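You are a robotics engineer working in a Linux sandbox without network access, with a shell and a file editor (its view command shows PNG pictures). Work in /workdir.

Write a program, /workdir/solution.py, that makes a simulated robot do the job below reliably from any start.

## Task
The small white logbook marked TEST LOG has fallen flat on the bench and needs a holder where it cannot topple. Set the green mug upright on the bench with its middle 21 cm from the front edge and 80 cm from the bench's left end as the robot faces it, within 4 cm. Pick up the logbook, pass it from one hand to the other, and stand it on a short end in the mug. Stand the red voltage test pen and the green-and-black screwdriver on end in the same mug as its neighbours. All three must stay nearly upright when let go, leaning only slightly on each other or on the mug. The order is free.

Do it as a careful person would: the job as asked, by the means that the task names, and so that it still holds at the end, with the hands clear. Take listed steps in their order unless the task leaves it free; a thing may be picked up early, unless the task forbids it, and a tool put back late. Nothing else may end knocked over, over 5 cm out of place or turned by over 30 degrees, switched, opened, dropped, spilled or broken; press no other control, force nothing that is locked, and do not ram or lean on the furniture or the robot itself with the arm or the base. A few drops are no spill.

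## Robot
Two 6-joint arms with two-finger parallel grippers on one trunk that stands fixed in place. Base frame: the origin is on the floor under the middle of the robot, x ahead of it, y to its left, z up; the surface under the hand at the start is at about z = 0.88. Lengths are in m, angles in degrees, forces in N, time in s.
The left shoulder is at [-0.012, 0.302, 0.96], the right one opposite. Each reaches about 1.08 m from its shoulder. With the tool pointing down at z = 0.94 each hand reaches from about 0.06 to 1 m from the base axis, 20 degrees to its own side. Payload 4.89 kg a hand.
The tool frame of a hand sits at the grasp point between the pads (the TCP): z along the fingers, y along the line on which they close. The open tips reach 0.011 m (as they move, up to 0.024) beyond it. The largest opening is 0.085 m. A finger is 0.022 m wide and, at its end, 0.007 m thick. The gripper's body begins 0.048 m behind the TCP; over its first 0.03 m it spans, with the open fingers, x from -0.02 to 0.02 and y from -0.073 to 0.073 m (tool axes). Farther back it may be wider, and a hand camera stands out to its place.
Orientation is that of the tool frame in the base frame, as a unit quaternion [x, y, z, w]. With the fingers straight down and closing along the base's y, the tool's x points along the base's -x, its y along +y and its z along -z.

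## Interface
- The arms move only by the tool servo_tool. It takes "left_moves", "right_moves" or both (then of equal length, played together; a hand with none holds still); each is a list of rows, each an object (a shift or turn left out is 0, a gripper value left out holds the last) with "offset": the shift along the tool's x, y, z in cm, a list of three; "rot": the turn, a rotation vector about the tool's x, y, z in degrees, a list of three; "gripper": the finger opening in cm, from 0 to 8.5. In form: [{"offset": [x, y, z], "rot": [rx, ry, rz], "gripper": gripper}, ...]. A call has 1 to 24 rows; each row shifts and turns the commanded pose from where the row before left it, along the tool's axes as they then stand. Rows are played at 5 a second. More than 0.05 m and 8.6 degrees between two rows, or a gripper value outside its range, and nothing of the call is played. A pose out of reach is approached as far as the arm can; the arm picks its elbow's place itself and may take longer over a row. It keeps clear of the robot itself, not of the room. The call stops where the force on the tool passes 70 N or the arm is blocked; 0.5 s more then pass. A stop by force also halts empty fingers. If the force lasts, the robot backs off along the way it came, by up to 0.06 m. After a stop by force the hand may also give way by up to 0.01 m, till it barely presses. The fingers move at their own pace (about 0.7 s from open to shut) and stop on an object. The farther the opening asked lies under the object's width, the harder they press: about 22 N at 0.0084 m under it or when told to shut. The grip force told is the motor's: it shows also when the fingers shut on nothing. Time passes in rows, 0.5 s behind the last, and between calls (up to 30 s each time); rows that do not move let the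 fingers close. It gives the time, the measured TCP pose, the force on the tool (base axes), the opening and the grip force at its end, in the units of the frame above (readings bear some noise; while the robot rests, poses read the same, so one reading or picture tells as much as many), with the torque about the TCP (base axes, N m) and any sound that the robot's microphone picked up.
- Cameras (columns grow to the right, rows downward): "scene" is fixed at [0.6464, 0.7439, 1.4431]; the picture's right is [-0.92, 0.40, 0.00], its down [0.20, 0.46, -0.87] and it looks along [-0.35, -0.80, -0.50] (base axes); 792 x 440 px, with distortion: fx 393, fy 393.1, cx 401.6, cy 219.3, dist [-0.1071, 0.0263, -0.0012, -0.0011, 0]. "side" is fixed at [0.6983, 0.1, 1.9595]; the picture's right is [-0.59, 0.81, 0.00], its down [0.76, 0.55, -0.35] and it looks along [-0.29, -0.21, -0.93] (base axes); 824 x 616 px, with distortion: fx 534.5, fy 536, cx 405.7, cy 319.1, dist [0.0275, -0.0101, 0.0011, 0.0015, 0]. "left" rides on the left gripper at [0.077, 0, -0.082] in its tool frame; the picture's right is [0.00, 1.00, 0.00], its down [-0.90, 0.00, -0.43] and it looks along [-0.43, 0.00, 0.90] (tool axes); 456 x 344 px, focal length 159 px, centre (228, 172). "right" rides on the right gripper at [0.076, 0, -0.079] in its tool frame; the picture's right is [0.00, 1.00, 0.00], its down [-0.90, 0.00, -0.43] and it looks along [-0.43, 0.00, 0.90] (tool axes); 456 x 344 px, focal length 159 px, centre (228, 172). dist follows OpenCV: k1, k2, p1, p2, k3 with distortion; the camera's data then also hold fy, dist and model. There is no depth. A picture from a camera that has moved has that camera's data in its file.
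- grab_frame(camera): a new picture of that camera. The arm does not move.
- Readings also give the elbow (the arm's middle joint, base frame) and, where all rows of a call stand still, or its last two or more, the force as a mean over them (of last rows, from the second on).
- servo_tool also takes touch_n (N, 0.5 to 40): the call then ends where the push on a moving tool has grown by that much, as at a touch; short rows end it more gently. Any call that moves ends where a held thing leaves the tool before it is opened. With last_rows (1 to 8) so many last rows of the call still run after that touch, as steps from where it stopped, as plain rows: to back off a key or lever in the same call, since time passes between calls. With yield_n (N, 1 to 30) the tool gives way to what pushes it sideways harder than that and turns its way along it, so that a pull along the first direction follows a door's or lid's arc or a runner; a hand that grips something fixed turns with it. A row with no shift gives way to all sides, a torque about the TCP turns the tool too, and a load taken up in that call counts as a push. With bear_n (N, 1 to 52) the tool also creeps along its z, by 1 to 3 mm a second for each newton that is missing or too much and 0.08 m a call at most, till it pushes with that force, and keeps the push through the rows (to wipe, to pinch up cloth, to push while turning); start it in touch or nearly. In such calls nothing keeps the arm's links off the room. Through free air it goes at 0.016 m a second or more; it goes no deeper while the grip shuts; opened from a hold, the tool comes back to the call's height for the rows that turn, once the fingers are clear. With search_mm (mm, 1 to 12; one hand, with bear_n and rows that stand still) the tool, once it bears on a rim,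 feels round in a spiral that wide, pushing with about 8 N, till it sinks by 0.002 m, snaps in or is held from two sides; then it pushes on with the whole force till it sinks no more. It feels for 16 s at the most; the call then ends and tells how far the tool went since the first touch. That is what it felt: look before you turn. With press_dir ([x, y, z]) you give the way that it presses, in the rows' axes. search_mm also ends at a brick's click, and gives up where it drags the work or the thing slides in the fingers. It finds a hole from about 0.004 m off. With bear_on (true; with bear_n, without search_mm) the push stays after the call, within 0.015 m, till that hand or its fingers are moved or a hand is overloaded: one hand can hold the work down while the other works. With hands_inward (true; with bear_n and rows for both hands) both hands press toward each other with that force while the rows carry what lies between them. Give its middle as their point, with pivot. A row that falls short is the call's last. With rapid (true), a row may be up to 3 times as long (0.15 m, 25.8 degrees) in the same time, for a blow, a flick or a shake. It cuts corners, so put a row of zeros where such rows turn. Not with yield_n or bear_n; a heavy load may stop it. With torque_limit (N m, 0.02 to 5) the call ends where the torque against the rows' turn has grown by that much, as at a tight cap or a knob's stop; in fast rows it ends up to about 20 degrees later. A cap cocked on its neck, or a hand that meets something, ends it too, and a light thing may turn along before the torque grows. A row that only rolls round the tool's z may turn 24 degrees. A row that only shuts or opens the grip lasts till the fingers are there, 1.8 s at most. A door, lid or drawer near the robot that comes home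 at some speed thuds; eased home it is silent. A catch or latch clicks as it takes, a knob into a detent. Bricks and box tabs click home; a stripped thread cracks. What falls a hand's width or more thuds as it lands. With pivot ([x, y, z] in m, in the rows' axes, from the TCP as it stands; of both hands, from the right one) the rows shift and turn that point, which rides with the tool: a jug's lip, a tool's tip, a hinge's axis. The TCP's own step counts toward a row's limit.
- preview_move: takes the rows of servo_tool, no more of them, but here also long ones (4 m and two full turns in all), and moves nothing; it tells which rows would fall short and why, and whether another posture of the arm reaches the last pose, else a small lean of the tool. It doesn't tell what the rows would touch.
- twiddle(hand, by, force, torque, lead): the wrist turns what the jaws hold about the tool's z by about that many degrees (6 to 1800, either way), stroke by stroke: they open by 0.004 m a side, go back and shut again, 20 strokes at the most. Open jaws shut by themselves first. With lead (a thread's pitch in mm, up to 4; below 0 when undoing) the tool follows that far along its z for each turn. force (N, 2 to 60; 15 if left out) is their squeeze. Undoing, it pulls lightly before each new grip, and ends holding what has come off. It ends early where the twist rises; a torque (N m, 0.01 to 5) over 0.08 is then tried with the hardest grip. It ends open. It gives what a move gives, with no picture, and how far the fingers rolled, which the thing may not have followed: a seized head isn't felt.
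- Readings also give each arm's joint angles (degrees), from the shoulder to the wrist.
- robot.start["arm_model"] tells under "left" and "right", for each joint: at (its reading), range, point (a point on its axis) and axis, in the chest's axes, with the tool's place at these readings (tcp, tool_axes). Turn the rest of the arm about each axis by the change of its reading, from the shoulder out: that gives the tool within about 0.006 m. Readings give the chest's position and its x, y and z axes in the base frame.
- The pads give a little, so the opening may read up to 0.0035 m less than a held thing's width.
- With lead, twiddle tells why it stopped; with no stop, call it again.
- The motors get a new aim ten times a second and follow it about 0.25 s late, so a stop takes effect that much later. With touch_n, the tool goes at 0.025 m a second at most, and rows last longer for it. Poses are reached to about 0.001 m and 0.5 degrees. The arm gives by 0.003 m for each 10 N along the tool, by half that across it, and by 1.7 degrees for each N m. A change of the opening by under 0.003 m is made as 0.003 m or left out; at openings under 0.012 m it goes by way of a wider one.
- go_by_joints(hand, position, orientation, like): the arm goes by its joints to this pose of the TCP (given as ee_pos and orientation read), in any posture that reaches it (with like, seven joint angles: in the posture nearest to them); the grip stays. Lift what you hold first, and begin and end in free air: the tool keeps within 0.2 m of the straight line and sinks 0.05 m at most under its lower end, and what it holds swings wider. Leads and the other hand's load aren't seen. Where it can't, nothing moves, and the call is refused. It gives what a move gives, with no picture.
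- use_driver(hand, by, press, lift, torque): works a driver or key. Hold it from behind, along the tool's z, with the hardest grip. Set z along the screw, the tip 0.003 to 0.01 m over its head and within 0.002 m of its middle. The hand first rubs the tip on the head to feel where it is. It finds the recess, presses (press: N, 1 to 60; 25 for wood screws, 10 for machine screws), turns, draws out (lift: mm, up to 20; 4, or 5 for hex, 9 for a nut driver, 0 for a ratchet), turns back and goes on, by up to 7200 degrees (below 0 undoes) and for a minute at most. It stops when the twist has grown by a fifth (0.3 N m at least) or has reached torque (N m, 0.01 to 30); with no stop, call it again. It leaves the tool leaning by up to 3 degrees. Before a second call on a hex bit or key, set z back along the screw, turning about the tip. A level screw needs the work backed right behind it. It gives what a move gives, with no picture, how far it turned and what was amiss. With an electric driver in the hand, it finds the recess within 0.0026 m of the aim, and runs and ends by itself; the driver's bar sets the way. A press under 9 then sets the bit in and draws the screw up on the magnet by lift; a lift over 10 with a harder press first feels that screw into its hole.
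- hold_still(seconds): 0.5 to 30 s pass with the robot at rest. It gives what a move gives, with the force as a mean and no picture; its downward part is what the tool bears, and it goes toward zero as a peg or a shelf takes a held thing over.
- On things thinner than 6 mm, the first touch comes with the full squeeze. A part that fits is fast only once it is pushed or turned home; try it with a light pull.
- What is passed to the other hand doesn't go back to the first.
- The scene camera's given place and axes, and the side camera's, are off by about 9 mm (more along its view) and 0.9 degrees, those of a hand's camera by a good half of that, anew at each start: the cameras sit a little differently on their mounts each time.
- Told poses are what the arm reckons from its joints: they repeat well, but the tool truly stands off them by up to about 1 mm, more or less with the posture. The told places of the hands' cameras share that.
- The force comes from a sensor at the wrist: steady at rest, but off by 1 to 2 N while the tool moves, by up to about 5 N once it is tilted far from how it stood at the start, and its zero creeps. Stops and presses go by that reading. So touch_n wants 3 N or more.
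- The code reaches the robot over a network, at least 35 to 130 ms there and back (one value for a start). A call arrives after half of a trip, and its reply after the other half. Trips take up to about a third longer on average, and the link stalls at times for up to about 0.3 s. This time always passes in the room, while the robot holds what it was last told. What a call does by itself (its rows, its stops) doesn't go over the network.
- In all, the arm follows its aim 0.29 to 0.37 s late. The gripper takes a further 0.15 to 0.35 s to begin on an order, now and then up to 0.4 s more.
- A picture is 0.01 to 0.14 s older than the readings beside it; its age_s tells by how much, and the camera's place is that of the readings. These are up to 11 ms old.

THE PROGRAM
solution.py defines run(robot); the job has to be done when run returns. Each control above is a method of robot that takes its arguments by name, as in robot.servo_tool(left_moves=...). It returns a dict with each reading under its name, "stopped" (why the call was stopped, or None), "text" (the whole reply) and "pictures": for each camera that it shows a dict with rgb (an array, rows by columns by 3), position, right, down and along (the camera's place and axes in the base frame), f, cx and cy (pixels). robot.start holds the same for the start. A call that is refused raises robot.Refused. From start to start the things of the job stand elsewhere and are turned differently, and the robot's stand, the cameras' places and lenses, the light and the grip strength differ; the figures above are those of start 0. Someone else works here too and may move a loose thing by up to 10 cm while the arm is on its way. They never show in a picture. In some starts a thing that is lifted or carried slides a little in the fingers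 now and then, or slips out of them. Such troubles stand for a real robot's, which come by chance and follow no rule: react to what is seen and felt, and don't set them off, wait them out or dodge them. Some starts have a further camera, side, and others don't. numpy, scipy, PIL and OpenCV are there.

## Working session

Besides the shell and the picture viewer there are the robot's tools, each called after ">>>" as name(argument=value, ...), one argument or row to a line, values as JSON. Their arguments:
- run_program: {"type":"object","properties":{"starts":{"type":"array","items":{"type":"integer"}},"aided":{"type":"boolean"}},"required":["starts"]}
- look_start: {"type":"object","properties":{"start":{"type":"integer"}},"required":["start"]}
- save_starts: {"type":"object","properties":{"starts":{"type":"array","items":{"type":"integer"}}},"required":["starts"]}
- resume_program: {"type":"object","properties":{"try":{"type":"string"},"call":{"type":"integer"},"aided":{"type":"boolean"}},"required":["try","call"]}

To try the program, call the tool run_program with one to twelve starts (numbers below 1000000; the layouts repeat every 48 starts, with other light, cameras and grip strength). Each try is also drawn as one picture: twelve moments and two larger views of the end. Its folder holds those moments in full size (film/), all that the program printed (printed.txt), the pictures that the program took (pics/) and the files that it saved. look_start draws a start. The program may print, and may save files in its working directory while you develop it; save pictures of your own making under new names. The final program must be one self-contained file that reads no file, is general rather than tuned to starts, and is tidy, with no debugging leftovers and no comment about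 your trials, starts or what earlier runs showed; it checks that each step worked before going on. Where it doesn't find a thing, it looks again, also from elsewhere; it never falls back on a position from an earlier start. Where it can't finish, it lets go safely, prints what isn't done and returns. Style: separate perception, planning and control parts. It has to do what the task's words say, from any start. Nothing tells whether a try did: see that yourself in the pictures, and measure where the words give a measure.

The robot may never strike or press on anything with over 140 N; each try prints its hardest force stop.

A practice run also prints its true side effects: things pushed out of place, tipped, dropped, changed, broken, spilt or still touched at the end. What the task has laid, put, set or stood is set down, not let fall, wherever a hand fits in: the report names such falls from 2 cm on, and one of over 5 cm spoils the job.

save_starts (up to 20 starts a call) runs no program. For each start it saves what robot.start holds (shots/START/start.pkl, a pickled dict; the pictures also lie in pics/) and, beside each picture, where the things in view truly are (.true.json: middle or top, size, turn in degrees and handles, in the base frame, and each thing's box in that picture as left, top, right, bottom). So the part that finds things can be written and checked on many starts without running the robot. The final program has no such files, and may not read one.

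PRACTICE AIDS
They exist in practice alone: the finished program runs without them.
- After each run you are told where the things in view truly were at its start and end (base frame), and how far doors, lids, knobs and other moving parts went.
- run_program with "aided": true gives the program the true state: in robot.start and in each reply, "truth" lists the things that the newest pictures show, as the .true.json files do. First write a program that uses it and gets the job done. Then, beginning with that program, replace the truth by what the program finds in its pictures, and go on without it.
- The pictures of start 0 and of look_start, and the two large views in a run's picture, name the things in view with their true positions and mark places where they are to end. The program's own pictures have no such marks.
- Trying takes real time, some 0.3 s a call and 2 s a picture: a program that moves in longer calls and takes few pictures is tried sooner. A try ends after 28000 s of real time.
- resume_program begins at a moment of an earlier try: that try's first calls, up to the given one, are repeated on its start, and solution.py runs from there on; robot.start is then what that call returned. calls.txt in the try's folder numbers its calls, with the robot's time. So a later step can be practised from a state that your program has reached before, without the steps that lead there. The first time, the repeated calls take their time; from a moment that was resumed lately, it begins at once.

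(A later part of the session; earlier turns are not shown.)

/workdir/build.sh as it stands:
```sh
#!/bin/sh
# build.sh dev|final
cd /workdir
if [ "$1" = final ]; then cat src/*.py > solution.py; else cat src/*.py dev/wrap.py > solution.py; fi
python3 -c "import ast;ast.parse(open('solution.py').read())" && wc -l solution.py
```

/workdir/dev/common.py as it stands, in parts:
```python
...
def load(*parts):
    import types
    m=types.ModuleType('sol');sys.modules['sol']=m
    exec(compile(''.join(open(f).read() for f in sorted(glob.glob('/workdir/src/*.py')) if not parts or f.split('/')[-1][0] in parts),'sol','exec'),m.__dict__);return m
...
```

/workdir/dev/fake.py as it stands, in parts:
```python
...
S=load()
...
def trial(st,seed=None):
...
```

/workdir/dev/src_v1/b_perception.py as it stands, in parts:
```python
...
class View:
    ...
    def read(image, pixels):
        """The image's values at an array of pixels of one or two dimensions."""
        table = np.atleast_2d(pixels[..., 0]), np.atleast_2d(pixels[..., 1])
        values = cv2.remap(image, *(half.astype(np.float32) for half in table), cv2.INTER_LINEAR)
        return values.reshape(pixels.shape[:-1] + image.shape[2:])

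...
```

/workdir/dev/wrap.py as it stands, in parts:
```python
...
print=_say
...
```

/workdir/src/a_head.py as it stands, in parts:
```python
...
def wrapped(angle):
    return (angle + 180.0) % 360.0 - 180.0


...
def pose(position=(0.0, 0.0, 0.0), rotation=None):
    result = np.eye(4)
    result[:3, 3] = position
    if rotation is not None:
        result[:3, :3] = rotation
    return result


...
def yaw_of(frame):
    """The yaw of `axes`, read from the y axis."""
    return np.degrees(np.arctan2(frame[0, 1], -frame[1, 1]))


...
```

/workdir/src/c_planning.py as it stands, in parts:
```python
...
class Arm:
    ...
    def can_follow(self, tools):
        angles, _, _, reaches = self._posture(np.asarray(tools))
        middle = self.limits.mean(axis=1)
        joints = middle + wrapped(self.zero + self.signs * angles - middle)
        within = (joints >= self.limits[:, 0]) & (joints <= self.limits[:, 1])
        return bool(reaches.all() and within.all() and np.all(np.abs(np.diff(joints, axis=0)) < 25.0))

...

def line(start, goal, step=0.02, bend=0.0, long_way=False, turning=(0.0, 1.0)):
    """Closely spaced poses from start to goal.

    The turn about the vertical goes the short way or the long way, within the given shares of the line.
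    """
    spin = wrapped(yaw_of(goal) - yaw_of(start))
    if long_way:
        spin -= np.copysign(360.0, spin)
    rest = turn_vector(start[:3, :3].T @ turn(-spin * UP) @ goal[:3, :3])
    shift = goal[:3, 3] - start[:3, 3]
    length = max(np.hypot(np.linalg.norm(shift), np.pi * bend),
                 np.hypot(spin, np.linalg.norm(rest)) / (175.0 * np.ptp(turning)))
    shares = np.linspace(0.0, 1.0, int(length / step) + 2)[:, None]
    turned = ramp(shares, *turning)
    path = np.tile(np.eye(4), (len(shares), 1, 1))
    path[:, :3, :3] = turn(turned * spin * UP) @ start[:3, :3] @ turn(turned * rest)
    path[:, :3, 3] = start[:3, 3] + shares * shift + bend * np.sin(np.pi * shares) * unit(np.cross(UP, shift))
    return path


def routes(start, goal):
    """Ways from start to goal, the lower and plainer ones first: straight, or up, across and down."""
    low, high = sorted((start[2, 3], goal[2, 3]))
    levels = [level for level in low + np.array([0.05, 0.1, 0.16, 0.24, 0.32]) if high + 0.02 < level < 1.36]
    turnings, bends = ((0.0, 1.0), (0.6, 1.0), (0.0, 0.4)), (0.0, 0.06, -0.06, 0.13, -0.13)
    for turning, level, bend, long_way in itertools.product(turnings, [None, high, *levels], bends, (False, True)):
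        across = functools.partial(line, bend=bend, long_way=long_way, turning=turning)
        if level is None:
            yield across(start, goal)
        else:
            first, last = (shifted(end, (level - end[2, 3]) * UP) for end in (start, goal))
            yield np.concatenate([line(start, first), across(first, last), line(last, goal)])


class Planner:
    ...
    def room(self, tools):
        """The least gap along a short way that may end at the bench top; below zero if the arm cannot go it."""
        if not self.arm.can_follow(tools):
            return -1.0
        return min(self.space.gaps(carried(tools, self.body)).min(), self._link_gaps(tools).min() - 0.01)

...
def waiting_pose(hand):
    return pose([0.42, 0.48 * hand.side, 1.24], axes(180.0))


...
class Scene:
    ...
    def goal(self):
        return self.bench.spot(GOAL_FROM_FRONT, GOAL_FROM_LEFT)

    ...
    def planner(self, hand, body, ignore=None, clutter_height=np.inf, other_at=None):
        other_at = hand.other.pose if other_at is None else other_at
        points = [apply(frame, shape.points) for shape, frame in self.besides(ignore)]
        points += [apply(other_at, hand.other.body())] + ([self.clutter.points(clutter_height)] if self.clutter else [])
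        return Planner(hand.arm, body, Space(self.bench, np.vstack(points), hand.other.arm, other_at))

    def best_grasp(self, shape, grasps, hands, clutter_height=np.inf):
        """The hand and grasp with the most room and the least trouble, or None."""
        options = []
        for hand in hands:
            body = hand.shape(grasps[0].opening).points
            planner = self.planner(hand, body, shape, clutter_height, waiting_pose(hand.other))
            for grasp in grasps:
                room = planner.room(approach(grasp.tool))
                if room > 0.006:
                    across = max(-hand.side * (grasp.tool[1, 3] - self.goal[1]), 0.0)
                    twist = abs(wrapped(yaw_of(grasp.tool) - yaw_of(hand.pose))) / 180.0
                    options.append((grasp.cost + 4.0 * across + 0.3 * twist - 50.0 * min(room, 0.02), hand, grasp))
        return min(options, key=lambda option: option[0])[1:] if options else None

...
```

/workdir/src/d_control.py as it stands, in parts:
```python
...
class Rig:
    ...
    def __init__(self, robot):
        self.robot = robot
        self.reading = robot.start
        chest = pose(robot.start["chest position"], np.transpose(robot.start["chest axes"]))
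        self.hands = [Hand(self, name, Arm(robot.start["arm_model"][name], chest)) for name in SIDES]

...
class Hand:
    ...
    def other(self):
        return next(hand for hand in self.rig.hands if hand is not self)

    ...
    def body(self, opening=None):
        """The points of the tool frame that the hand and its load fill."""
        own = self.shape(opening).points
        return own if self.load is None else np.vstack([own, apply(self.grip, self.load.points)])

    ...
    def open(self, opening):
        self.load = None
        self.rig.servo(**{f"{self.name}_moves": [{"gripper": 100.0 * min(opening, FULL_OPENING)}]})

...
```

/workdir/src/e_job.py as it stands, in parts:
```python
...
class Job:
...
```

View /workdir/runs/009_start9/film.png

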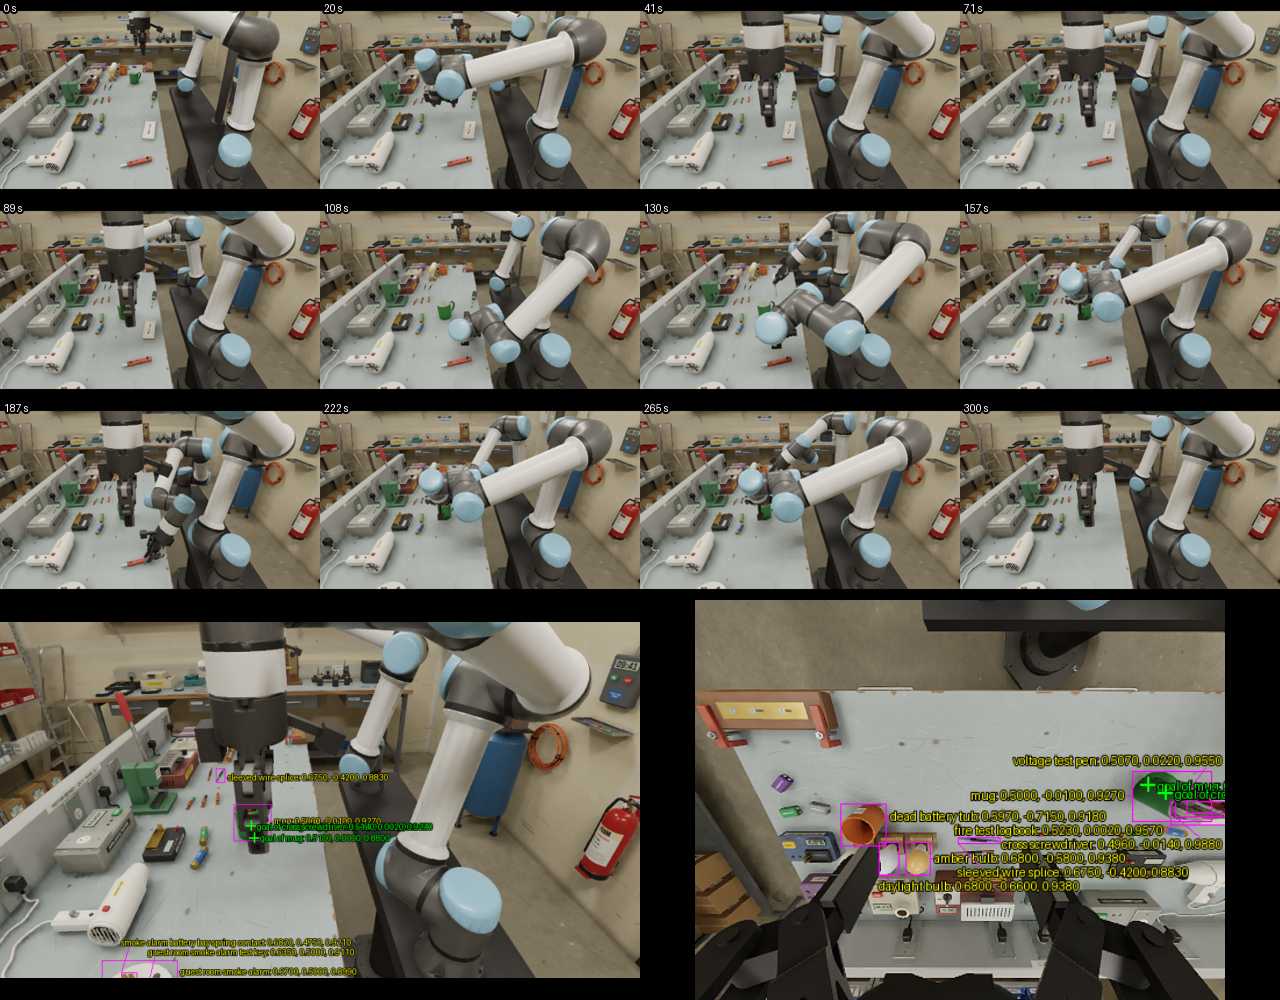

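```bash
cd /workdir; cat > dev/t2.py <<'EOF'
import sys;A=sys.argv[1:];sys.argv=['x']
from fake import *
import traceback
tr=S.Job.travel
class Stop(BaseException):pass
def travel(self,hand,goal,opening=None):
    try: tr(self,hand,goal,opening)
    except S.Setback:
        print([f.name for f in traceback.extract_stack()][-6:]);print(hand.name,hand.load and hand.load.name,'from',hand.pose[:3,3],S.yaw_of(hand.pose),hand.pose[:3,2],'to',goal[:3,3],S.yaw_of(goal),goal[:3,2])
        pl=self.scene.planner(hand,hand.body(opening))
        print('room',pl.room([hand.pose]),pl.room([goal]),'followable',sum(hand.arm.can_follow(p[1:]) for p in S.routes(hand.pose,goal)))
        print({s.name:(f[:3,3],round(S.yaw_of(f))) for s,f in self.scene.things.items()}, 'other',hand.other.pose[:3,3],'front',self.scene.bench.corner)
        raise Stop
S.Job.travel=travel
for a in A[1:]:
    try: trial(int(a),int(A[0]))
    except Stop: pass
EOF
timeout 300 python3 dev/t2.py 1 2 5 34 38 2>&1 | tail -20; wc -l v/j1.txt
```

```text
['work', 'attempt', 'place_mug', 'take', 'take', 'travel']
right None from [ 0.48 -0.37  0.97] -9.025073297881207e-47 [-0.  0. -1.] to [ 0.56 -0.18  1.04] 1.5812397858246705 [ 0.  0. -1.]
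room 0.03 0.03 followable 0
{'mug': (array([ 0.56, -0.22,  0.88]), -148), 'logbook': (array([0.42, 0.6 , 0.89]), 116), 'test pen': (array([0.74, 0.28, 0.89]), 26), 'screwdriver': (array([ 0.42, -0.37,  0.9 ]), 180)} other [0.42 0.48 1.24] front [0.35 0.85 0.88]
['attempt', 'place_mug', 'put_away', 'put', 'put_down', 'travel']
right mug from [ 0.49 -0.6   0.99] 10.822603960784589 [ 0. -0. -1.] to [0.55 0.04 0.99] 10.822603960784601 [ 0.  0. -1.]
room 0.03 0.03 followable 0
{'logbook': (array([0.48, 0.13, 0.89]), -66), 'test pen': (array([0.74, 0.36, 0.89]), -23), 'screwdriver': (array([ 0.42, -0.2 ,  0.9 ]), 180)} other [0.42 0.48 1.24] front [0.35 0.8  0.88]
['attempt', 'place_mug', 'put_away', 'put', 'put_down', 'travel']
right mug from [ 0.59 -0.44  0.99] 18.906755940063253 [ 0.  0. -1.] to [0.57 0.02 0.99] 18.906755940063256 [ 0.  0. -1.]
room 0.03 0.03 followable 0
{'logbook': (array([0.43, 0.17, 0.89]), 102), 'test pen': (array([0.54, 0.39, 0.89]), 137), 'screwdriver': (array([ 0.42, -0.15,  0.9 ]), 180)} other [0.42 0.48 1.24] front [0.35 0.85 0.88]
['attempt', 'place_mug', 'put_away', 'put', 'put_down', 'travel']
right mug from [ 0.57 -0.34  0.99] 9.22752053644245 [-0. -0. -1.] to [0.6  0.09 0.99] 9.227520536442443 [ 0.  0. -1.]
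room 0.03 0.03 followable 0
{'logbook': (array([0.4 , 0.16, 0.89]), -177), 'test pen': (array([0.58, 0.38, 0.89]), 83), 'screwdriver': (array([ 0.47, -0.15,  0.9 ]), 180)} other [0.42 0.48 1.24] front [0.4  0.85 0.88]
40 v/j1.txt
```

```bash
cd /workdir; python3 - <<'EOF'
def sub(f,a,b):
    s=open(f).read();assert s.count(a)==1,(f,a,s.count(a));open(f,'w').write(s.replace(a,b))
c='src/c_planning.py';e='src/e_job.py'
sub(c,'''def line(start, goal, step=0.02, bend=0.0, long_way=False, turning=(0.0, 1.0)):
    """Closely spaced poses from start to goal.

    The turn about the vertical goes the short way or the long way, within the given shares of the line.
    """
    spin = wrapped(yaw_of(goal) - yaw_of(start))
    if long_way:
        spin -= np.copysign(360.0, spin)
''','''def line(start, goal, step=0.02, bend=0.0, laps=0, turning=(0.0, 1.0)):
    """Closely spaced poses from start to goal.

    The hand turns within the given shares of the line; `laps` adds whole turns about the vertical.
    """
    spin = wrapped(yaw_of(goal) - yaw_of(start)) + 360.0 * laps
''')
sub(c,'''    for turning, level, bend, long_way in itertools.product(turnings, [None, high, *levels], bends, (False, True)):
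        across = functools.partial(line, bend=bend, long_way=long_way, turning=turning)''','''    for turning, level, bend, laps in itertools.product(turnings, [None, high, *levels], bends, (0, -1, 1)):
        across = functools.partial(line, bend=bend, laps=laps, turning=turning)''')
sub(c,"twist = abs(wrapped(yaw_of(grasp.tool) - yaw_of(hand.pose))) / 180.0","twist = abs(wrapped(yaw_of(grasp.tool) - yaw_of(waiting_pose(hand)))) / 180.0")
import pickle
print(pickle.load(open('shots/0/start.pkl','rb'))['arm_model']['right']['range'])
EOF
(timeout 550 python3 dev/fake.py 0 40 1 > v/j1.txt 2>&1 & timeout 550 python3 dev/fake.py 0 40 2 > v/j2.txt 2>&1; wait); wc -l v/j[12].txt; cat v/j[12].txt | cut -c1-260 | grep -E "Setback|Not done|Error"
```

```text
[[-170.0, 170.0], [-95.0, 112.0], [0.0, 0.0], [2.0, 164.0], [-66.0, 273.0], [-170.0, 170.0], [-175.0, 175.0]]
  40 v/j1.txt
  40 v/j2.txt
  80 total
```

```bash
cd /workdir; ./build.sh dev
```

```text
1803 solution.py
```

>>> run_program(
  starts=[13,14,15,16,17,18,19,20,21,22,23,24],
  aided=true,
)

```text
start 13: the program ran to its end; ended at 316 s after 151 calls; force stops 0; side effects: none; picture: runs/010_start13/film.png
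truly, at the start (base frame, m): mug middle [0.381, -0.172, 0.927], turned -90.0 degrees; repair bench top top [0.73, 0.0, 0.88], turned -90.0 degrees; fire test logbook middle [0.52, 0.542, 0.886], turned -136.0 degrees; voltage test pen middle [0.584, 0.26, 0.888], turned -30.0 degrees; cross screwdriver middle [0.43, -0.018, 0.895], turned 16.0 degrees; voltage test pen switch middle [0.54, 0.285, 0.899], turned to -20.0 degrees (shut -20.0, open 20.0); cartridge fuse middle [0.69, 0.216, 0.89], turned 78.0 degrees
truly, at the end (base frame, m): mug middle [0.561, 0.085, 0.927], turned -92.0 degrees; repair bench top top [0.73, 0.0, 0.88], turned -90.0 degrees; fire test logbook middle [0.572, 0.103, 0.957], turned 79.0 degrees; voltage test pen middle [0.556, 0.124, 0.955], turned -95.0 degrees; cross screwdriver middle [0.545, 0.093, 0.988], turned -178.0 degrees; penlight cell middle [0.5, 0.66, 0.886], turned 170.0 degrees; dead battery tub middle [0.647, -0.615, 0.918], turned 90.0 degrees; amber bulb middle [0.73, -0.48, 0.938], turned 90.0 degrees; remote battery bay spring contact middle [0.516, 0.73, 0.908], slid to -0.0 (shut 0.0, open 0.008); daylight bulb middle [0.73, -0.56, 0.938], turned 90.0 degrees; voltage test pen switch middle [0.545, 0.128, 1.004], turned to -19.8 degrees (shut -20.0, open 20.0); guest room remote middle [0.54, 0.73, 0.892], turned -90.0 degrees
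truly, parts that move: voltage test pen switch turns from -20 (shut) to 20 (open) degrees: -20 at the start, -20 to -19.8 on the way, -19.8 at the end; guest room smoke alarm test key slides from 0 (shut) to 3 (open) mm: -0 at the start, -0 to -0 on the way, -0 at the end; smoke alarm battery bay spring contact slides from 0 (shut) to 6 (open) mm: -0 at the start, -0 to -0 on the way, -0 at the end; remote battery bay spring contact slides from 0 (shut) to 8 (open) mm: -0 at the start, -0 to -0 on the way, -0 at the end; guest room remote power key slides from 0 (shut) to 3 (open) mm: -0 at the start, -0 to -0 on the way, -0 at the end; remote tester switch turns from -20 (shut) to 20 (open) degrees: -20 at the start, -20 to -20 on the way, -20 at the end; guest room hair dryer reset key slides from 0 (shut) to 3 (open) mm: -0 at the start, -0 to -0 on the way, -0 at the end; hair dryer fan turns from 0 (shut) to 360 (open) degrees: 0 at the start, 0 to 0 on the way, 0 at the end
calls 151 time 315.7

start 14: the program ran to its end; ended at 343 s after 168 calls; force stops 0; side effects: none; picture: runs/010_start14/film.png
truly, at the start (base frame, m): mug middle [0.406, -0.334, 0.927], turned 70.0 degrees; repair bench top top [0.73, -0.05, 0.88], turned -90.0 degrees; fire test logbook middle [0.49, 0.191, 0.886], turned -165.0 degrees; voltage test pen middle [0.557, 0.383, 0.888], turned 103.0 degrees; cross screwdriver middle [0.424, -0.092, 0.895], turned -10.0 degrees; voltage test pen switch middle [0.569, 0.335, 0.899], turned to -20.0 degrees (shut -20.0, open 20.0); cable lug middle [0.7, -0.164, 0.886], turned 99.0 degrees; sleeved wire splice middle [0.725, -0.37, 0.883], turned 85.0 degrees; cartridge fuse middle [0.69, 0.039, 0.89],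 turned 78.0 degrees
truly, at the end (base frame, m): mug middle [0.568, 0.064, 0.927], turned 72.0 degrees; repair bench top top [0.73, -0.05, 0.88], turned -90.0 degrees; fire test logbook middle [0.572, 0.047, 0.957], turned 180.0 degrees; voltage test pen middle [0.555, 0.066, 0.954], turned -27.0 degrees; cross screwdriver middle [0.55, 0.031, 0.989], turned -94.0 degrees; penlight cell middle [0.5, 0.61, 0.886], turned 170.0 degrees; remote battery bay spring contact middle [0.516, 0.68, 0.908], slid to -0.0 (shut 0.0, open 0.008); guest room remote middle [0.54, 0.68, 0.892], turned -90.0 degrees; amber bulb middle [0.73, -0.53, 0.938], turned 90.0 degrees; guest room smoke alarm test key middle [0.685, 0.55, 0.911], slid to -0.0 (shut 0.0, open 0.003); dead battery tub middle [0.647, -0.665, 0.918], turned 90.0 degrees; daylight bulb middle [0.73, -0.61, 0.938], turned 90.0 degrees
truly, parts that move: voltage test pen switch turns from -20 (shut) to 20 (open) degrees: -20 at the start, -20 to -19.8 on the way, -19.8 at the end; remote battery bay spring contact slides from 0 (shut) to 8 (open) mm: -0 at the start, -0 to -0 on the way, -0 at the end; guest room smoke alarm test key slides from 0 (shut) to 3 (open) mm: -0 at the start, -0 to -0 on the way, -0 at the end; guest room remote power key slides from 0 (shut) to 3 (open) mm: -0 at the start, -0 to -0 on the way, -0 at the end; smoke alarm battery bay spring contact slides from 0 (shut) to 6 (open) mm: -0 at the start, -0 to -0 on the way, -0 at the end; counting scale sample key slides from 0 (shut) to 3 (open) mm: -0 at the start, -0 to -0 on the way, -0 at the end; remote tester switch turns from -20 (shut) to 20 (open) degrees: -20 at the start, -20 to -20 on the way, -20 at the end; guest room hair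 dryer reset key slides from 0 (shut) to 3 (open) mm: -0 at the start, -0 to -0 on the way, -0 at the end
Setback: the logbook could not be grasped.
calls 168 time 342.7

start 15: the program ran to its end; ended at 313 s after 159 calls; force stops 0; side effects: none; picture: runs/010_start15/film.png
truly, at the start (base frame, m): mug middle [0.53, -0.175, 0.927], turned 166.0 degrees; repair bench top top [0.73, -0.1, 0.88], turned -90.0 degrees; fire test logbook middle [0.484, 0.195, 0.886], turned 129.0 degrees; voltage test pen middle [0.6, 0.331, 0.888], turned -180.0 degrees; cross screwdriver middle [0.378, -0.221, 0.895], turned -83.0 degrees; cable lug middle [0.7, -0.214, 0.886], turned 99.0 degrees; voltage test pen switch middle [0.649, 0.331, 0.899], turned to -20.0 degrees (shut -20.0, open 20.0); cable lug middle [0.745, -0.202, 0.886], turned 92.0 degrees; cartridge fuse middle [0.7, -0.023, 0.89], turned 98.0 degrees; cable lug middle [0.79, -0.19, 0.886], turned 85.0 degrees; crimping lever middle [0.933, -0.224, 1.143], turned to -0.0 degrees (shut 0.0, open 75.0); fuse tester switch middle [0.775, -0.028, 0.915], turned to -20.0 degrees (shut -20.0, open 20.0); sleeved wire splice middle [0.725, -0.42, 0.883], turned 85.0 degrees; cartridge fuse middle [0.69, 0.077, 0.89], turned 78.0 degrees; guest room hair dryer reset key middle [0.82, 0.34, 0.953], slid to -0.0 (shut 0.0, open 0.003); guest room smoke alarm test key middle [0.685, 0.5, 0.911], slid to -0.0 (shut 0.0, open 0.003)
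truly, at the end (base frame, m): mug middle [0.545, 0.005, 0.927], turned 165.0 degrees; repair bench top top [0.73, -0.1, 0.88], turned -90.0 degrees; fire test logbook middle [0.572, 0.001, 0.957], turned -5.0 degrees; voltage test pen middle [0.556, 0.022, 0.955], turned -95.0 degrees; cross screwdriver middle [0.545, -0.008, 0.988], turned 177.0 degrees; penlight cell middle [0.5, 0.56, 0.886], turned 170.0 degrees; remote battery bay spring contact middle [0.516, 0.63, 0.908], slid to -0.0 (shut 0.0, open 0.008); guest room remote middle [0.54, 0.63, 0.892], turned -90.0 degrees; guest room smoke alarm test key middle [0.685, 0.5, 0.911], slid to -0.0 (shut 0.0, open 0.003); sponge middle [0.46, 0.745, 0.896]; amber bulb middle [0.73, -0.58, 0.938], turned 90.0 degrees; smoke alarm battery bay spring contact middle [0.732, 0.475, 0.921], slid to -0.0 (shut 0.0, open 0.006)
truly, parts that move: voltage test pen switch turns from -20 (shut) to 20 (open) degrees: -20 at the start, -20 to -19.8 on the way, -19.8 at the end; crimping lever turns from 0 (shut) to 75 (open) degrees: -0 at the start, -0 to -0 on the way, -0 at the end; fuse tester switch turns from -20 (shut) to 20 (open) degrees: -20 at the start, -20 to -20 on the way, -20 at the end; guest room hair dryer reset key slides from 0 (shut) to 3 (open) mm: -0 at the start, -0 to -0 on the way, -0 at the end; guest room smoke alarm test key slides from 0 (shut) to 3 (open) mm: -0 at the start, -0 to -0 on the way, -0 at the end; smoke alarm battery bay spring contact slides from 0 (shut) to 6 (open) mm: -0 at the start, -0 to -0 on the way, -0 at the end; remote battery bay spring contact slides from 0 (shut) to 8 (open) mm: -0 at the start, -0 to -0 on the way, -0 at the end; guest room remote power key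 slides from 0 (shut) to 3 (open) mm: -0 at the start, -0 to -0 on the way, -0 at the end
calls 159 time 312.7

start 16: the program ran to its end; ended at 348 s after 168 calls; force stops 0; side effects: none; picture: runs/010_start16/film.png
truly, at the start (base frame, m): mug middle [0.608, 0.067, 0.927], turned -63.0 degrees; repair bench top top [0.73, 0.0, 0.88], turned -90.0 degrees; fire test logbook middle [0.443, 0.326, 0.886], turned 166.0 degrees; voltage test pen middle [0.556, 0.558, 0.888], turned -34.0 degrees; cross screwdriver middle [0.474, -0.096, 0.895], turned 173.0 degrees; voltage test pen switch middle [0.515, 0.585, 0.899], turned to -20.0 degrees (shut -20.0, open 20.0); cable lug middle [0.7, -0.114, 0.886], turned 99.0 degrees
truly, at the end (base frame, m): mug middle [0.567, 0.086, 0.927], turned -66.0 degrees; repair bench top top [0.73, 0.0, 0.88], turned -90.0 degrees; fire test logbook middle [0.57, 0.102, 0.957], turned 0.0 degrees; voltage test pen middle [0.553, 0.123, 0.955], turned -95.0 degrees; cross screwdriver middle [0.547, 0.085, 0.989], turned -102.0 degrees; penlight cell middle [0.5, 0.66, 0.886], turned 170.0 degrees; dead battery tub middle [0.647, -0.615, 0.918], turned 90.0 degrees; amber bulb middle [0.73, -0.48, 0.938], turned 90.0 degrees; remote battery bay spring contact middle [0.516, 0.73, 0.908], slid to -0.0 (shut 0.0, open 0.008); daylight bulb middle [0.73, -0.56, 0.938], turned 90.0 degrees; guest room smoke alarm test key middle [0.685, 0.6, 0.911], slid to -0.0 (shut 0.0, open 0.003); voltage test pen switch middle [0.542, 0.127, 1.004], turned to -19.8 degrees (shut -20.0, open 20.0); guest room remote middle [0.54, 0.73, 0.892], turned -90.0 degrees
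truly, parts that move: voltage test pen switch turns from -20 (shut) to 20 (open) degrees: -20 at the start, -20 to -19.8 on the way, -19.8 at the end; guest room smoke alarm test key slides from 0 (shut) to 3 (open) mm: -0 at the start, -0 to -0 on the way, -0 at the end; smoke alarm battery bay spring contact slides from 0 (shut) to 6 (open) mm: -0 at the start, -0 to -0 on the way, -0 at the end; remote battery bay spring contact slides from 0 (shut) to 8 (open) mm: -0 at the start, -0 to -0 on the way, -0 at the end; guest room remote power key slides from 0 (shut) to 3 (open) mm: -0 at the start, -0 to -0 on the way, -0 at the end; guest room hair dryer reset key slides from 0 (shut) to 3 (open) mm: -0 at the start, -0 to -0 on the way, -0 at the end; hair dryer fan turns from 0 (shut) to 360 (open) degrees: 0 at the start, 0 to 0 on the way, 0 at the end; remote tester switch turns from -20 (shut) to 20 (open) degrees: -20 at the start, -20 to -20 on the way, -20 at the end
Setback: the logbook could not be grasped.
calls 168 time 347.6

start 17: the program ran to its end; ended at 308 s after 149 calls; force stops 0; side effects: none; picture: runs/010_start17/film.png
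truly, at the start (base frame, m): mug middle [0.612, -0.347, 0.927], turned -41.0 degrees; repair bench top top [0.73, -0.1, 0.88], turned -90.0 degrees; fire test logbook middle [0.399, 0.279, 0.886], turned 108.0 degrees; voltage test pen middle [0.63, 0.242, 0.888], turned -101.0 degrees; cross screwdriver middle [0.447, -0.183, 0.895], turned 73.0 degrees; voltage test pen switch middle [0.639, 0.29, 0.899], turned to -20.0 degrees (shut -20.0, open 20.0); cartridge fuse middle [0.69, 0.133, 0.89], turned 78.0 degrees; cartridge fuse middle [0.7, 0.033, 0.89], turned 98.0 degrees
truly, at the end (base frame, m): mug middle [0.576, -0.014, 0.927], turned -41.0 degrees; repair bench top top [0.73, -0.1, 0.88], turned -90.0 degrees; fire test logbook middle [0.572, -0.002, 0.957], turned -22.0 degrees; voltage test pen middle [0.556, 0.018, 0.955], turned -95.0 degrees; cross screwdriver middle [0.546, -0.012, 0.988], turned -179.0 degrees; penlight cell middle [0.5, 0.56, 0.886], turned 170.0 degrees; guest room remote middle [0.54, 0.63, 0.892], turned -90.0 degrees; guest room smoke alarm test key middle [0.685, 0.5, 0.911], slid to -0.0 (shut 0.0, open 0.003); sponge middle [0.46, 0.745, 0.896]; amber bulb middle [0.73, -0.58, 0.938], turned 90.0 degrees; smoke alarm battery bay spring contact middle [0.732, 0.475, 0.921], slid to -0.0 (shut 0.0, open 0.006)
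truly, parts that move: voltage test pen switch turns from -20 (shut) to 20 (open) degrees: -20 at the start, -20 to -19.8 on the way, -19.8 at the end; remote battery bay spring contact slides from 0 (shut) to 8 (open) mm: -0 at the start, -0 to -0 on the way, -0 at the end; guest room remote power key slides from 0 (shut) to 3 (open) mm: -0 at the start, -0 to -0 on the way, -0 at the end; remote tester switch turns from -20 (shut) to 20 (open) degrees: -20 at the start, -20 to -20 on the way, -20 at the end; guest room smoke alarm test key slides from 0 (shut) to 3 (open) mm: -0 at the start, -0 to -0 on the way, -0 at the end; smoke alarm battery bay spring contact slides from 0 (shut) to 6 (open) mm: -0 at the start, -0 to -0 on the way, -0 at the end; counting scale sample key slides from 0 (shut) to 3 (open) mm: -0 at the start, -0 to -0 on the way, -0 at the end; guest room hair dryer reset key slides from 0 (shut) to 3 (open) mm: -0 at the start, -0 to -0 on the way, -0 at the end
calls 149 time 308.3

start 18: the program ran to its end; ended at 502 s after 243 calls; force stops 0; side effects: none; picture: runs/010_start18/film.png
truly, at the start (base frame, m): mug middle [0.375, -0.423, 0.927], turned -106.0 degrees; repair bench top top [0.68, -0.1, 0.88], turned -90.0 degrees; fire test logbook middle [0.49, 0.194, 0.886], turned -126.0 degrees; voltage test pen middle [0.635, 0.154, 0.888], turned 76.0 degrees; cross screwdriver middle [0.515, -0.222, 0.895], turned 150.0 degrees; cable lug middle [0.65, -0.214, 0.886], turned 99.0 degrees; sleeved wire splice middle [0.675, -0.42, 0.883], turned 85.0 degrees; crimping lever middle [0.883, -0.224, 1.143], turned to -0.0 degrees (shut 0.0, open 75.0)
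truly, at the end (base frame, m): mug middle [0.505, -0.014, 0.927], turned -113.0 degrees; repair bench top top [0.68, -0.1, 0.88], turned -90.0 degrees; fire test logbook middle [0.522, 0.002, 0.957], turned -125.0 degrees; voltage test pen middle [0.505, 0.024, 0.955], turned -91.0 degrees; cross screwdriver middle [0.496, -0.006, 0.988], turned 177.0 degrees; penlight cell middle [0.45, 0.56, 0.886], turned 170.0 degrees; remote battery bay spring contact middle [0.466, 0.63, 0.908], slid to -0.0 (shut 0.0, open 0.008); guest room remote middle [0.49, 0.63, 0.892], turned -90.0 degrees; guest room smoke alarm test key middle [0.635, 0.5, 0.911], slid to -0.0 (shut 0.0, open 0.003); guest room remote power key middle [0.558, 0.63, 0.899], slid to -0.0 (shut 0.0, open 0.003); amber bulb middle [0.68, -0.58, 0.938], turned 90.0 degrees; smoke alarm battery bay spring contact middle [0.682, 0.475, 0.921], slid to -0.0 (shut 0.0, open 0.006); guest room smoke alarm middle [0.67, 0.5, 0.899], turned -90.0 degrees; daylight bulb middle [0.68, -0.66, 0.938], turned 90.0 degrees; sponge middle [0.41, 0.745, 0.896]; dead battery tub middle [0.597, -0.715, 0.918], turned 90.0 degrees
truly, parts that move: crimping lever turns from 0 (shut) to 75 (open) degrees: -0 at the start, -0 to -0 on the way, -0 at the end; guest room remote power key slides from 0 (shut) to 3 (open) mm: -0 at the start, -0 to -0 on the way, -0 at the end; guest room smoke alarm test key slides from 0 (shut) to 3 (open) mm: -0 at the start, -0 to -0 on the way, -0 at the end; remote battery bay spring contact slides from 0 (shut) to 8 (open) mm: -0 at the start, -0 to -0 on the way, -0 at the end; smoke alarm battery bay spring contact slides from 0 (shut) to 6 (open) mm: -0 at the start, -0 to -0 on the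 way, -0 at the end; remote tester switch turns from -20 (shut) to 20 (open) degrees: -20 at the start, -20 to -20 on the way, -20 at the end; guest room hair dryer reset key slides from 0 (shut) to 3 (open) mm: -0 at the start, -0 to -0 on the way, -0 at the end; hair dryer fan turns from 0 (shut) to 360 (open) degrees: 0 at the start, 0 to 0 on the way, 0 at the end
Setback: the test pen could not be grasped.
Setback: the test pen has slipped out of the fingers.
Setback: the test pen has slipped out of the fingers.
Setback: the test pen has slipped out of the fingers.
calls 243 time 501.7

start 19: the program ran to its end; ended at 339 s after 160 calls; force stops 0; side effects: none; picture: runs/010_start19/film.png
truly, at the start (base frame, m): mug middle [0.596, -0.001, 0.927], turned 102.0 degrees; repair bench top top [0.73, -0.05, 0.88], turned -90.0 degrees; fire test logbook middle [0.454, 0.511, 0.886], turned 93.0 degrees; voltage test pen middle [0.538, 0.365, 0.888], turned -13.0 degrees; cross screwdriver middle [0.411, 0.061, 0.895], turned 93.0 degrees; voltage test pen switch middle [0.49, 0.376, 0.899], turned to -20.0 degrees (shut -20.0, open 20.0); guest room smoke alarm test key middle [0.685, 0.55, 0.911], slid to -0.0 (shut 0.0, open 0.003); smoke alarm battery bay spring contact middle [0.732, 0.525, 0.921], slid to -0.0 (shut 0.0, open 0.006); guest room hair dryer reset key middle [0.82, 0.39, 0.953], slid to -0.0 (shut 0.0, open 0.003); penlight cell middle [0.5, 0.61, 0.886], turned 170.0 degrees; guest room smoke alarm middle [0.72, 0.55, 0.899], turned -90.0 degrees; hair dryer fan middle [0.82, 0.422, 0.915], turned to 0.0 degrees (shut 0.0, open 360.0); remote battery bay spring contact middle [0.516, 0.68, 0.908], slid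 to -0.0 (shut 0.0, open 0.008); cartridge fuse middle [0.69, 0.173, 0.89], turned 78.0 degrees; guest room hair dryer middle [0.873, 0.325, 0.915], turned -90.0 degrees; guest room remote power key middle [0.608, 0.68, 0.899], slid to -0.0 (shut 0.0, open 0.003)
truly, at the end (base frame, m): mug middle [0.56, 0.065, 0.927], turned 100.0 degrees; repair bench top top [0.73, -0.05, 0.88], turned -90.0 degrees; fire test logbook middle [0.571, 0.047, 0.957], turned 105.0 degrees; voltage test pen middle [0.521, 0.31, 0.89], turned -7.0 degrees; cross screwdriver middle [0.411, 0.061, 0.895], turned 93.0 degrees; penlight cell middle [0.5, 0.61, 0.886], turned 170.0 degrees; voltage test pen switch middle [0.473, 0.326, 0.89], turned to -19.5 degrees (shut -20.0, open 20.0); remote battery bay spring contact middle [0.516, 0.68, 0.908], slid to -0.0 (shut 0.0, open 0.008); guest room remote middle [0.54, 0.68, 0.892], turned -90.0 degrees; amber bulb middle [0.73, -0.53, 0.938], turned 90.0 degrees; guest room smoke alarm test key middle [0.685, 0.55, 0.911], slid to -0.0 (shut 0.0, open 0.003); dead battery tub middle [0.647, -0.665, 0.918], turned 90.0 degrees; daylight bulb middle [0.73, -0.61, 0.938], turned 90.0 degrees; smoke alarm battery bay spring contact middle [0.732, 0.525, 0.921], slid to -0.0 (shut 0.0, open 0.006)
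truly, parts that move: voltage test pen switch turns from -20 (shut) to 20 (open) degrees: -20 at the start, -20 to -19.5 on the way, -19.5 at the end; guest room smoke alarm test key slides from 0 (shut) to 3 (open) mm: -0 at the start, -0 to -0 on the way, -0 at the end; smoke alarm battery bay spring contact slides from 0 (shut) to 6 (open) mm: -0 at the start, -0 to -0 on the way, -0 at the end; guest room hair dryer reset key slides from 0 (shut) to 3 (open) mm: -0 at the start, -0 to -0 on the way, -0 at the end; hair dryer fan turns from 0 (shut) to 360 (open) degrees: 0 at the start, 0 to 0 on the way, 0 at the end; remote battery bay spring contact slides from 0 (shut) to 8 (open) mm: -0 at the start, -0 to -0 on the way, -0 at the end; guest room remote power key slides from 0 (shut) to 3 (open) mm: -0 at the start, -0 to -0 on the way, -0 at the end; remote tester switch turns from -20 (shut) to 20 (open) degrees: -20 at the start, -20 to -20 on the way, -20 at the end
Setback: the logbook could not be grasped.
Setback: the left arm did not get through: .
Setback: the left arm did not get through: .
Setback: the left arm did not get through: .
Setback: the left arm did not get through: .
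Setback: the left arm did not get through: .
Setback: the test pen has slipped out of the fingers.
Not done: standing the test pen in the mug.
Not done: standing the screwdriver in the mug.
calls 160 time 339.0

start 20: the program ran to its end; ended at 302 s after 148 calls; force stops 0; side effects: none; picture: runs/010_start20/film.png
truly, at the start (base frame, m): mug middle [0.436, -0.459, 0.927], turned 82.0 degrees; repair bench top top [0.73, -0.05, 0.88], turned -90.0 degrees; fire test logbook middle [0.462, 0.278, 0.886], turned -108.0 degrees; voltage test pen middle [0.605, 0.232, 0.888], turned -113.0 degrees; cross screwdriver middle [0.436, 0.014, 0.895], turned -106.0 degrees; voltage test pen switch middle [0.625, 0.278, 0.899], turned to -20.0 degrees (shut -20.0, open 20.0); cable lug middle [0.7, -0.164, 0.886], turned 99.0 degrees; sleeved wire splice middle [0.725, -0.37, 0.883], turned 85.0 degrees; cartridge fuse middle [0.69, 0.061, 0.89], turned 78.0 degrees; cable lug middle [0.745, -0.152, 0.886], turned 92.0 degrees; amber bulb middle [0.73, -0.53, 0.938], turned 90.0 degrees; sleeved wire splice middle [0.77, -0.38, 0.883], turned 94.0 degrees; cartridge fuse middle [0.7, -0.039, 0.89], turned 98.0 degrees
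truly, at the end (base frame, m): mug middle [0.565, 0.063, 0.927], turned 80.0 degrees; repair bench top top [0.73, -0.05, 0.88], turned -90.0 degrees; fire test logbook middle [0.571, 0.046, 0.957], turned 1.0 degrees; voltage test pen middle [0.554, 0.064, 0.954], turned -13.0 degrees; cross screwdriver middle [0.548, 0.029, 0.989], turned -109.0 degrees; penlight cell middle [0.5, 0.61, 0.886], turned 170.0 degrees; guest room remote middle [0.54, 0.68, 0.892], turned -90.0 degrees; guest room smoke alarm test key middle [0.685, 0.55, 0.911], slid to -0.0 (shut 0.0, open 0.003); amber bulb middle [0.73, -0.53, 0.938], turned 90.0 degrees; dead battery tub middle [0.647, -0.665, 0.918], turned 90.0 degrees; daylight bulb middle [0.73, -0.61, 0.938], turned 90.0 degrees; smoke alarm battery bay spring contact middle [0.732, 0.525, 0.921], slid to -0.0 (shut 0.0, open 0.006)
truly, parts that move: voltage test pen switch turns from -20 (shut) to 20 (open) degrees: -20 at the start, -20 to -19.8 on the way, -19.8 at the end; remote battery bay spring contact slides from 0 (shut) to 8 (open) mm: -0 at the start, -0 to -0 on the way, -0 at the end; guest room smoke alarm test key slides from 0 (shut) to 3 (open) mm: -0 at the start, -0 to -0 on the way, -0 at the end; guest room remote power key slides from 0 (shut) to 3 (open) mm: -0 at the start, -0 to -0 on the way, -0 at the end; smoke alarm battery bay spring contact slides from 0 (shut) to 6 (open) mm: -0 at the start, -0 to -0 on the way, -0 at the end; counting scale sample key slides from 0 (shut) to 3 (open) mm: -0 at the start, -0 to -0 on the way, -0 at the end; remote tester switch turns from -20 (shut) to 20 (open) degrees: -20 at the start, -20 to -20 on the way, -20 at the end; guest room hair dryer reset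 key slides from 0 (shut) to 3 (open) mm: -0 at the start, -0 to -0 on the way, -0 at the end
calls 148 time 301.5

start 21: the program ran to its end; ended at 343 s after 167 calls; force stops 0; side effects: none; picture: runs/010_start21/film.png
truly, at the start (base frame, m): mug middle [0.518, -0.348, 0.927], turned 120.0 degrees; repair bench top top [0.68, -0.05, 0.88], turned -90.0 degrees; fire test logbook middle [0.37, 0.295, 0.886], turned 71.0 degrees; voltage test pen middle [0.511, 0.26, 0.888], turned -91.0 degrees; cross screwdriver middle [0.454, -0.155, 0.895], turned 169.0 degrees; voltage test pen switch middle [0.512, 0.309, 0.899], turned to -20.0 degrees (shut -20.0, open 20.0); cartridge fuse middle [0.64, 0.15, 0.89], turned 78.0 degrees; cartridge fuse middle [0.65, 0.05, 0.89], turned 98.0 degrees; fuse tester switch middle [0.725, 0.045, 0.915], turned to -20.0 degrees (shut -20.0, open 20.0); fuse tester middle [0.75, 0.09, 0.9], turned -90.0 degrees; fuse tester clips spring contact middle [0.77, 0.051, 0.923], slid to -0.0 (shut 0.0, open 0.007)
truly, at the end (base frame, m): mug middle [0.503, 0.063, 0.927], turned 120.0 degrees; repair bench top top [0.68, -0.05, 0.88], turned -90.0 degrees; fire test logbook middle [0.521, 0.048, 0.957], turned -35.0 degrees; voltage test pen middle [0.505, 0.068, 0.955], turned -95.0 degrees; cross screwdriver middle [0.499, 0.031, 0.989], turned -98.0 degrees; penlight cell middle [0.45, 0.61, 0.886], turned 170.0 degrees; remote battery bay spring contact middle [0.466, 0.68, 0.908], slid to -0.0 (shut 0.0, open 0.008); amber bulb middle [0.68, -0.53, 0.938], turned 90.0 degrees; guest room remote middle [0.49, 0.68, 0.892], turned -90.0 degrees; daylight bulb middle [0.68, -0.61, 0.938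], turned 90.0 degrees; dead battery tub middle [0.597, -0.665, 0.918], turned 90.0 degrees; left hinge screw head middle [0.34, -0.755, 0.935], turned to 0.0 degrees (shut 0.0, open 360.0); warm white bulb middle [0.68, -0.69, 0.938], turned 90.0 degrees
truly, parts that move: voltage test pen switch turns from -20 (shut) to 20 (open) degrees: -20 at the start, -20 to -19.8 on the way, -19.8 at the end; fuse tester switch turns from -20 (shut) to 20 (open) degrees: -20 at the start, -20 to -20 on the way, -20 at the end; fuse tester clips spring contact slides from 0 (shut) to 7 (open) mm: -0 at the start, -0 to -0 on the way, -0 at the end; left hinge screw head turns from 0 (shut) to 360 (open) degrees: 0 at the start, 0 to 0 on the way, 0 at the end; guest room smoke alarm test key slides from 0 (shut) to 3 (open) mm: -0 at the start, -0 to -0 on the way, -0 at the end; smoke alarm battery bay spring contact slides from 0 (shut) to 6 (open) mm: -0 at the start, -0 to -0 on the way, -0 at the end; guest room remote power key slides from 0 (shut) to 3 (open) mm: -0 at the start, -0 to -0 on the way, -0 at the end; remote battery bay spring contact slides from 0 (shut) to 8 (open) mm: -0 at the start, -0 to -0 on the way, -0 at the end
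Setback: the mug is no longer where it was.
calls 167 time 342.9

start 22: the program ran to its end; ended at 319 s after 149 calls; force stops 0; side effects: none; picture: runs/010_start22/film.png
truly, at the start (base frame, m): mug middle [0.585, -0.338, 0.927], turned -16.0 degrees; repair bench top top [0.73, -0.1, 0.88], turned -90.0 degrees; fire test logbook middle [0.403, 0.087, 0.886], turned 113.0 degrees; voltage test pen middle [0.684, 0.237, 0.888], turned 60.0 degrees; cross screwdriver middle [0.485, -0.166, 0.895], turned -131.0 degrees; voltage test pen switch middle [0.659, 0.194, 0.899], turned to -20.0 degrees (shut -20.0, open 20.0); cartridge fuse middle [0.69, 0.076, 0.89], turned 78.0 degrees; cable lug middle [0.7, -0.214, 0.886], turned 99.0 degrees; sleeved wire splice middle [0.725, -0.42, 0.883], turned 85.0 degrees; amber bulb middle [0.73, -0.58, 0.938], turned 90.0 degrees; cable lug middle [0.745, -0.202, 0.886], turned 92.0 degrees; cartridge fuse middle [0.7, -0.024, 0.89], turned 98.0 degrees; crimping lever middle [0.933, -0.224, 1.143], turned to -0.0 degrees (shut 0.0, open 75.0); sleeved wire splice middle [0.77, -0.43, 0.883], turned 94.0 degrees
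truly, at the end (base frame, m): mug middle [0.575, -0.006, 0.927], turned -14.0 degrees; repair bench top top [0.73, -0.1, 0.88], turned -90.0 degrees; fire test logbook middle [0.567, -0.002, 0.957], turned -178.0 degrees; voltage test pen middle [0.55, 0.018, 0.955], turned -98.0 degrees; cross screwdriver middle [0.544, -0.019, 0.989], turned -100.0 degrees; penlight cell middle [0.5, 0.56, 0.886], turned 170.0 degrees; remote battery bay spring contact middle [0.516, 0.63, 0.908], slid to -0.0 (shut 0.0, open 0.008); guest room remote middle [0.54, 0.63, 0.892], turned -90.0 degrees; guest room remote power key middle [0.608, 0.63, 0.899], slid to -0.0 (shut 0.0, open 0.003); guest room smoke alarm test key middle [0.685, 0.5, 0.911], slid to -0.0 (shut 0.0, open 0.003); remote tester switch middle [0.572, 0.725, 0.919], turned to -20.0 degrees (shut -20.0, open 20.0); sponge middle [0.46, 0.745, 0.896]; amber bulb middle [0.73, -0.58, 0.938], turned 90.0 degrees; smoke alarm battery bay spring contact middle [0.732, 0.475, 0.921], slid to -0.0 (shut 0.0, open 0.006)
truly, parts that move: voltage test pen switch turns from -20 (shut) to 20 (open) degrees: -20 at the start, -20 to -19.8 on the way, -19.8 at the end; crimping lever turns from 0 (shut) to 75 (open) degrees: -0 at the start, -0 to -0 on the way, -0 at the end; remote battery bay spring contact slides from 0 (shut) to 8 (open) mm: -0 at the start, -0 to -0 on the way, -0 at the end; guest room remote power key slides from 0 (shut) to 3 (open) mm: -0 at the start, -0 to -0 on the way, -0 at the end; remote tester switch turns from -20 (shut) to 20 (open) degrees: -20 at the start, -20 to -20 on the way, -20 at the end; guest room smoke alarm test key slides from 0 (shut) to 3 (open) mm: -0 at the start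, -0 to -0 on the way, -0 at the end; smoke alarm battery bay spring contact slides from 0 (shut) to 6 (open) mm: -0 at the start, -0 to -0 on the way, -0 at the end; guest room hair dryer reset key slides from 0 (shut) to 3 (open) mm: -0 at the start, -0 to -0 on the way, -0 at the end
calls 149 time 319.0

start 23: the program ran to its end; ended at 316 s after 152 calls; force stops 0; side effects: none; picture: runs/010_start23/film.png
truly, at the start (base frame, m): mug middle [0.509, -0.392, 0.927], turned 20.0 degrees; repair bench top top [0.78, -0.05, 0.88], turned -90.0 degrees; fire test logbook middle [0.487, 0.328, 0.886], turned 180.0 degrees; voltage test pen middle [0.68, 0.318, 0.888], turned 32.0 degrees; cross screwdriver middle [0.642, -0.223, 0.895], turned 134.0 degrees; voltage test pen switch middle [0.638, 0.292, 0.899], turned to -20.0 degrees (shut -20.0, open 20.0)
truly, at the end (base frame, m): mug middle [0.631, -0.029, 0.927], turned 21.0 degrees; repair bench top top [0.78, -0.05, 0.88], turned -90.0 degrees; fire test logbook middle [0.623, -0.035, 0.957], turned 12.0 degrees; voltage test pen middle [0.607, -0.018, 0.954], turned -14.0 degrees; cross screwdriver middle [0.597, -0.044, 0.988], turned 175.0 degrees; penlight cell middle [0.55, 0.61, 0.886], turned 170.0 degrees; guest room remote middle [0.59, 0.68, 0.892], turned -90.0 degrees
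truly, parts that move: voltage test pen switch turns from -20 (shut) to 20 (open) degrees: -20 at the start, -20 to -19.8 on the way, -19.8 at the end; remote battery bay spring contact slides from 0 (shut) to 8 (open) mm: -0 at the start, -0 to -0 on the way, -0 at the end; guest room remote power key slides from 0 (shut) to 3 (open) mm: -0 at the start, -0 to -0 on the way, -0 at the end; guest room smoke alarm test key slides from 0 (shut) to 3 (open) mm: -0 at the start, -0 to -0 on the way, -0 at the end; smoke alarm battery bay spring contact slides from 0 (shut) to 6 (open) mm: -0 at the start, -0 to -0 on the way, -0 at the end; guest room hair dryer reset key slides from 0 (shut) to 3 (open) mm: -0 at the start, -0 to -0 on the way, -0 at the end; remote tester switch turns from -20 (shut) to 20 (open) degrees: -20 at the start, -20 to -20 on the way, -20 at the end; counting scale sample key slides from 0 (shut) to 3 (open) mm: -0 at the start, -0 to -0 on the way, -0 at the end
calls 152 time 316.0

start 24: the program ran to its end; ended at 402 s after 189 calls; force stops 0; side effects: none; picture: runs/010_start24/film.png
truly, at the start (base frame, m): mug middle [0.51, -0.508, 0.927], turned 156.0 degrees; repair bench top top [0.78, -0.05, 0.88], turned -90.0 degrees; fire test logbook middle [0.521, 0.373, 0.886], turned 135.0 degrees; voltage test pen middle [0.624, 0.187, 0.888], turned 164.0 degrees; cross screwdriver middle [0.562, -0.129, 0.895], turned 138.0 degrees; voltage test pen switch middle [0.672, 0.173, 0.899], turned to -20.0 degrees (shut -20.0, open 20.0); cartridge fuse middle [0.74, 0.069, 0.89], turned 78.0 degrees; cable lug middle [0.75, -0.164, 0.886], turned 99.0 degrees
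truly, at the end (base frame, m): mug middle [0.596, 0.06, 0.927], turned 158.0 degrees; repair bench top top [0.78, -0.05, 0.88], turned -90.0 degrees; fire test logbook middle [0.621, 0.053, 0.957], turned 12.0 degrees; voltage test pen middle [0.606, 0.074, 0.955], turned -90.0 degrees; cross screwdriver middle [0.596, 0.044, 0.988], turned 176.0 degrees; penlight cell middle [0.55, 0.61, 0.886], turned 170.0 degrees; remote battery bay spring contact middle [0.566, 0.68, 0.908], slid to -0.0 (shut 0.0, open 0.008); left hinge screw head middle [0.44, -0.755, 0.935], turned to 0.0 degrees (shut 0.0, open 360.0); guest room remote middle [0.59, 0.68, 0.892], turned -90.0 degrees
truly, parts that move: voltage test pen switch turns from -20 (shut) to 20 (open) degrees: -20 at the start, -20 to -19.8 on the way, -19.8 at the end; left hinge screw head turns from 0 (shut) to 360 (open) degrees: 0 at the start, 0 to 0 on the way, 0 at the end; remote battery bay spring contact slides from 0 (shut) to 8 (open) mm: -0 at the start, -0 to -0 on the way, -0 at the end; guest room remote power key slides from 0 (shut) to 3 (open) mm: -0 at the start, -0 to -0 on the way, -0 at the end; guest room smoke alarm test key slides from 0 (shut) to 3 (open) mm: -0 at the start, -0 to -0 on the way, -0 at the end; smoke alarm battery bay spring contact slides from 0 (shut) to 6 (open) mm: -0 at the start, -0 to -0 on the way, -0 at the end; counting scale zero key slides from 0 (shut) to 3 (open) mm: -0 at the start, -0 to -0 on the way, -0 at the end; remote tester switch turns from -20 (shut) to 20 (open) degrees: -20 at the start, -20 to -20 on the way, -20 at the end
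Setback: the logbook has slipped out of the fingers.
Setback: the test pen could not be grasped.
calls 189 time 402.2
```

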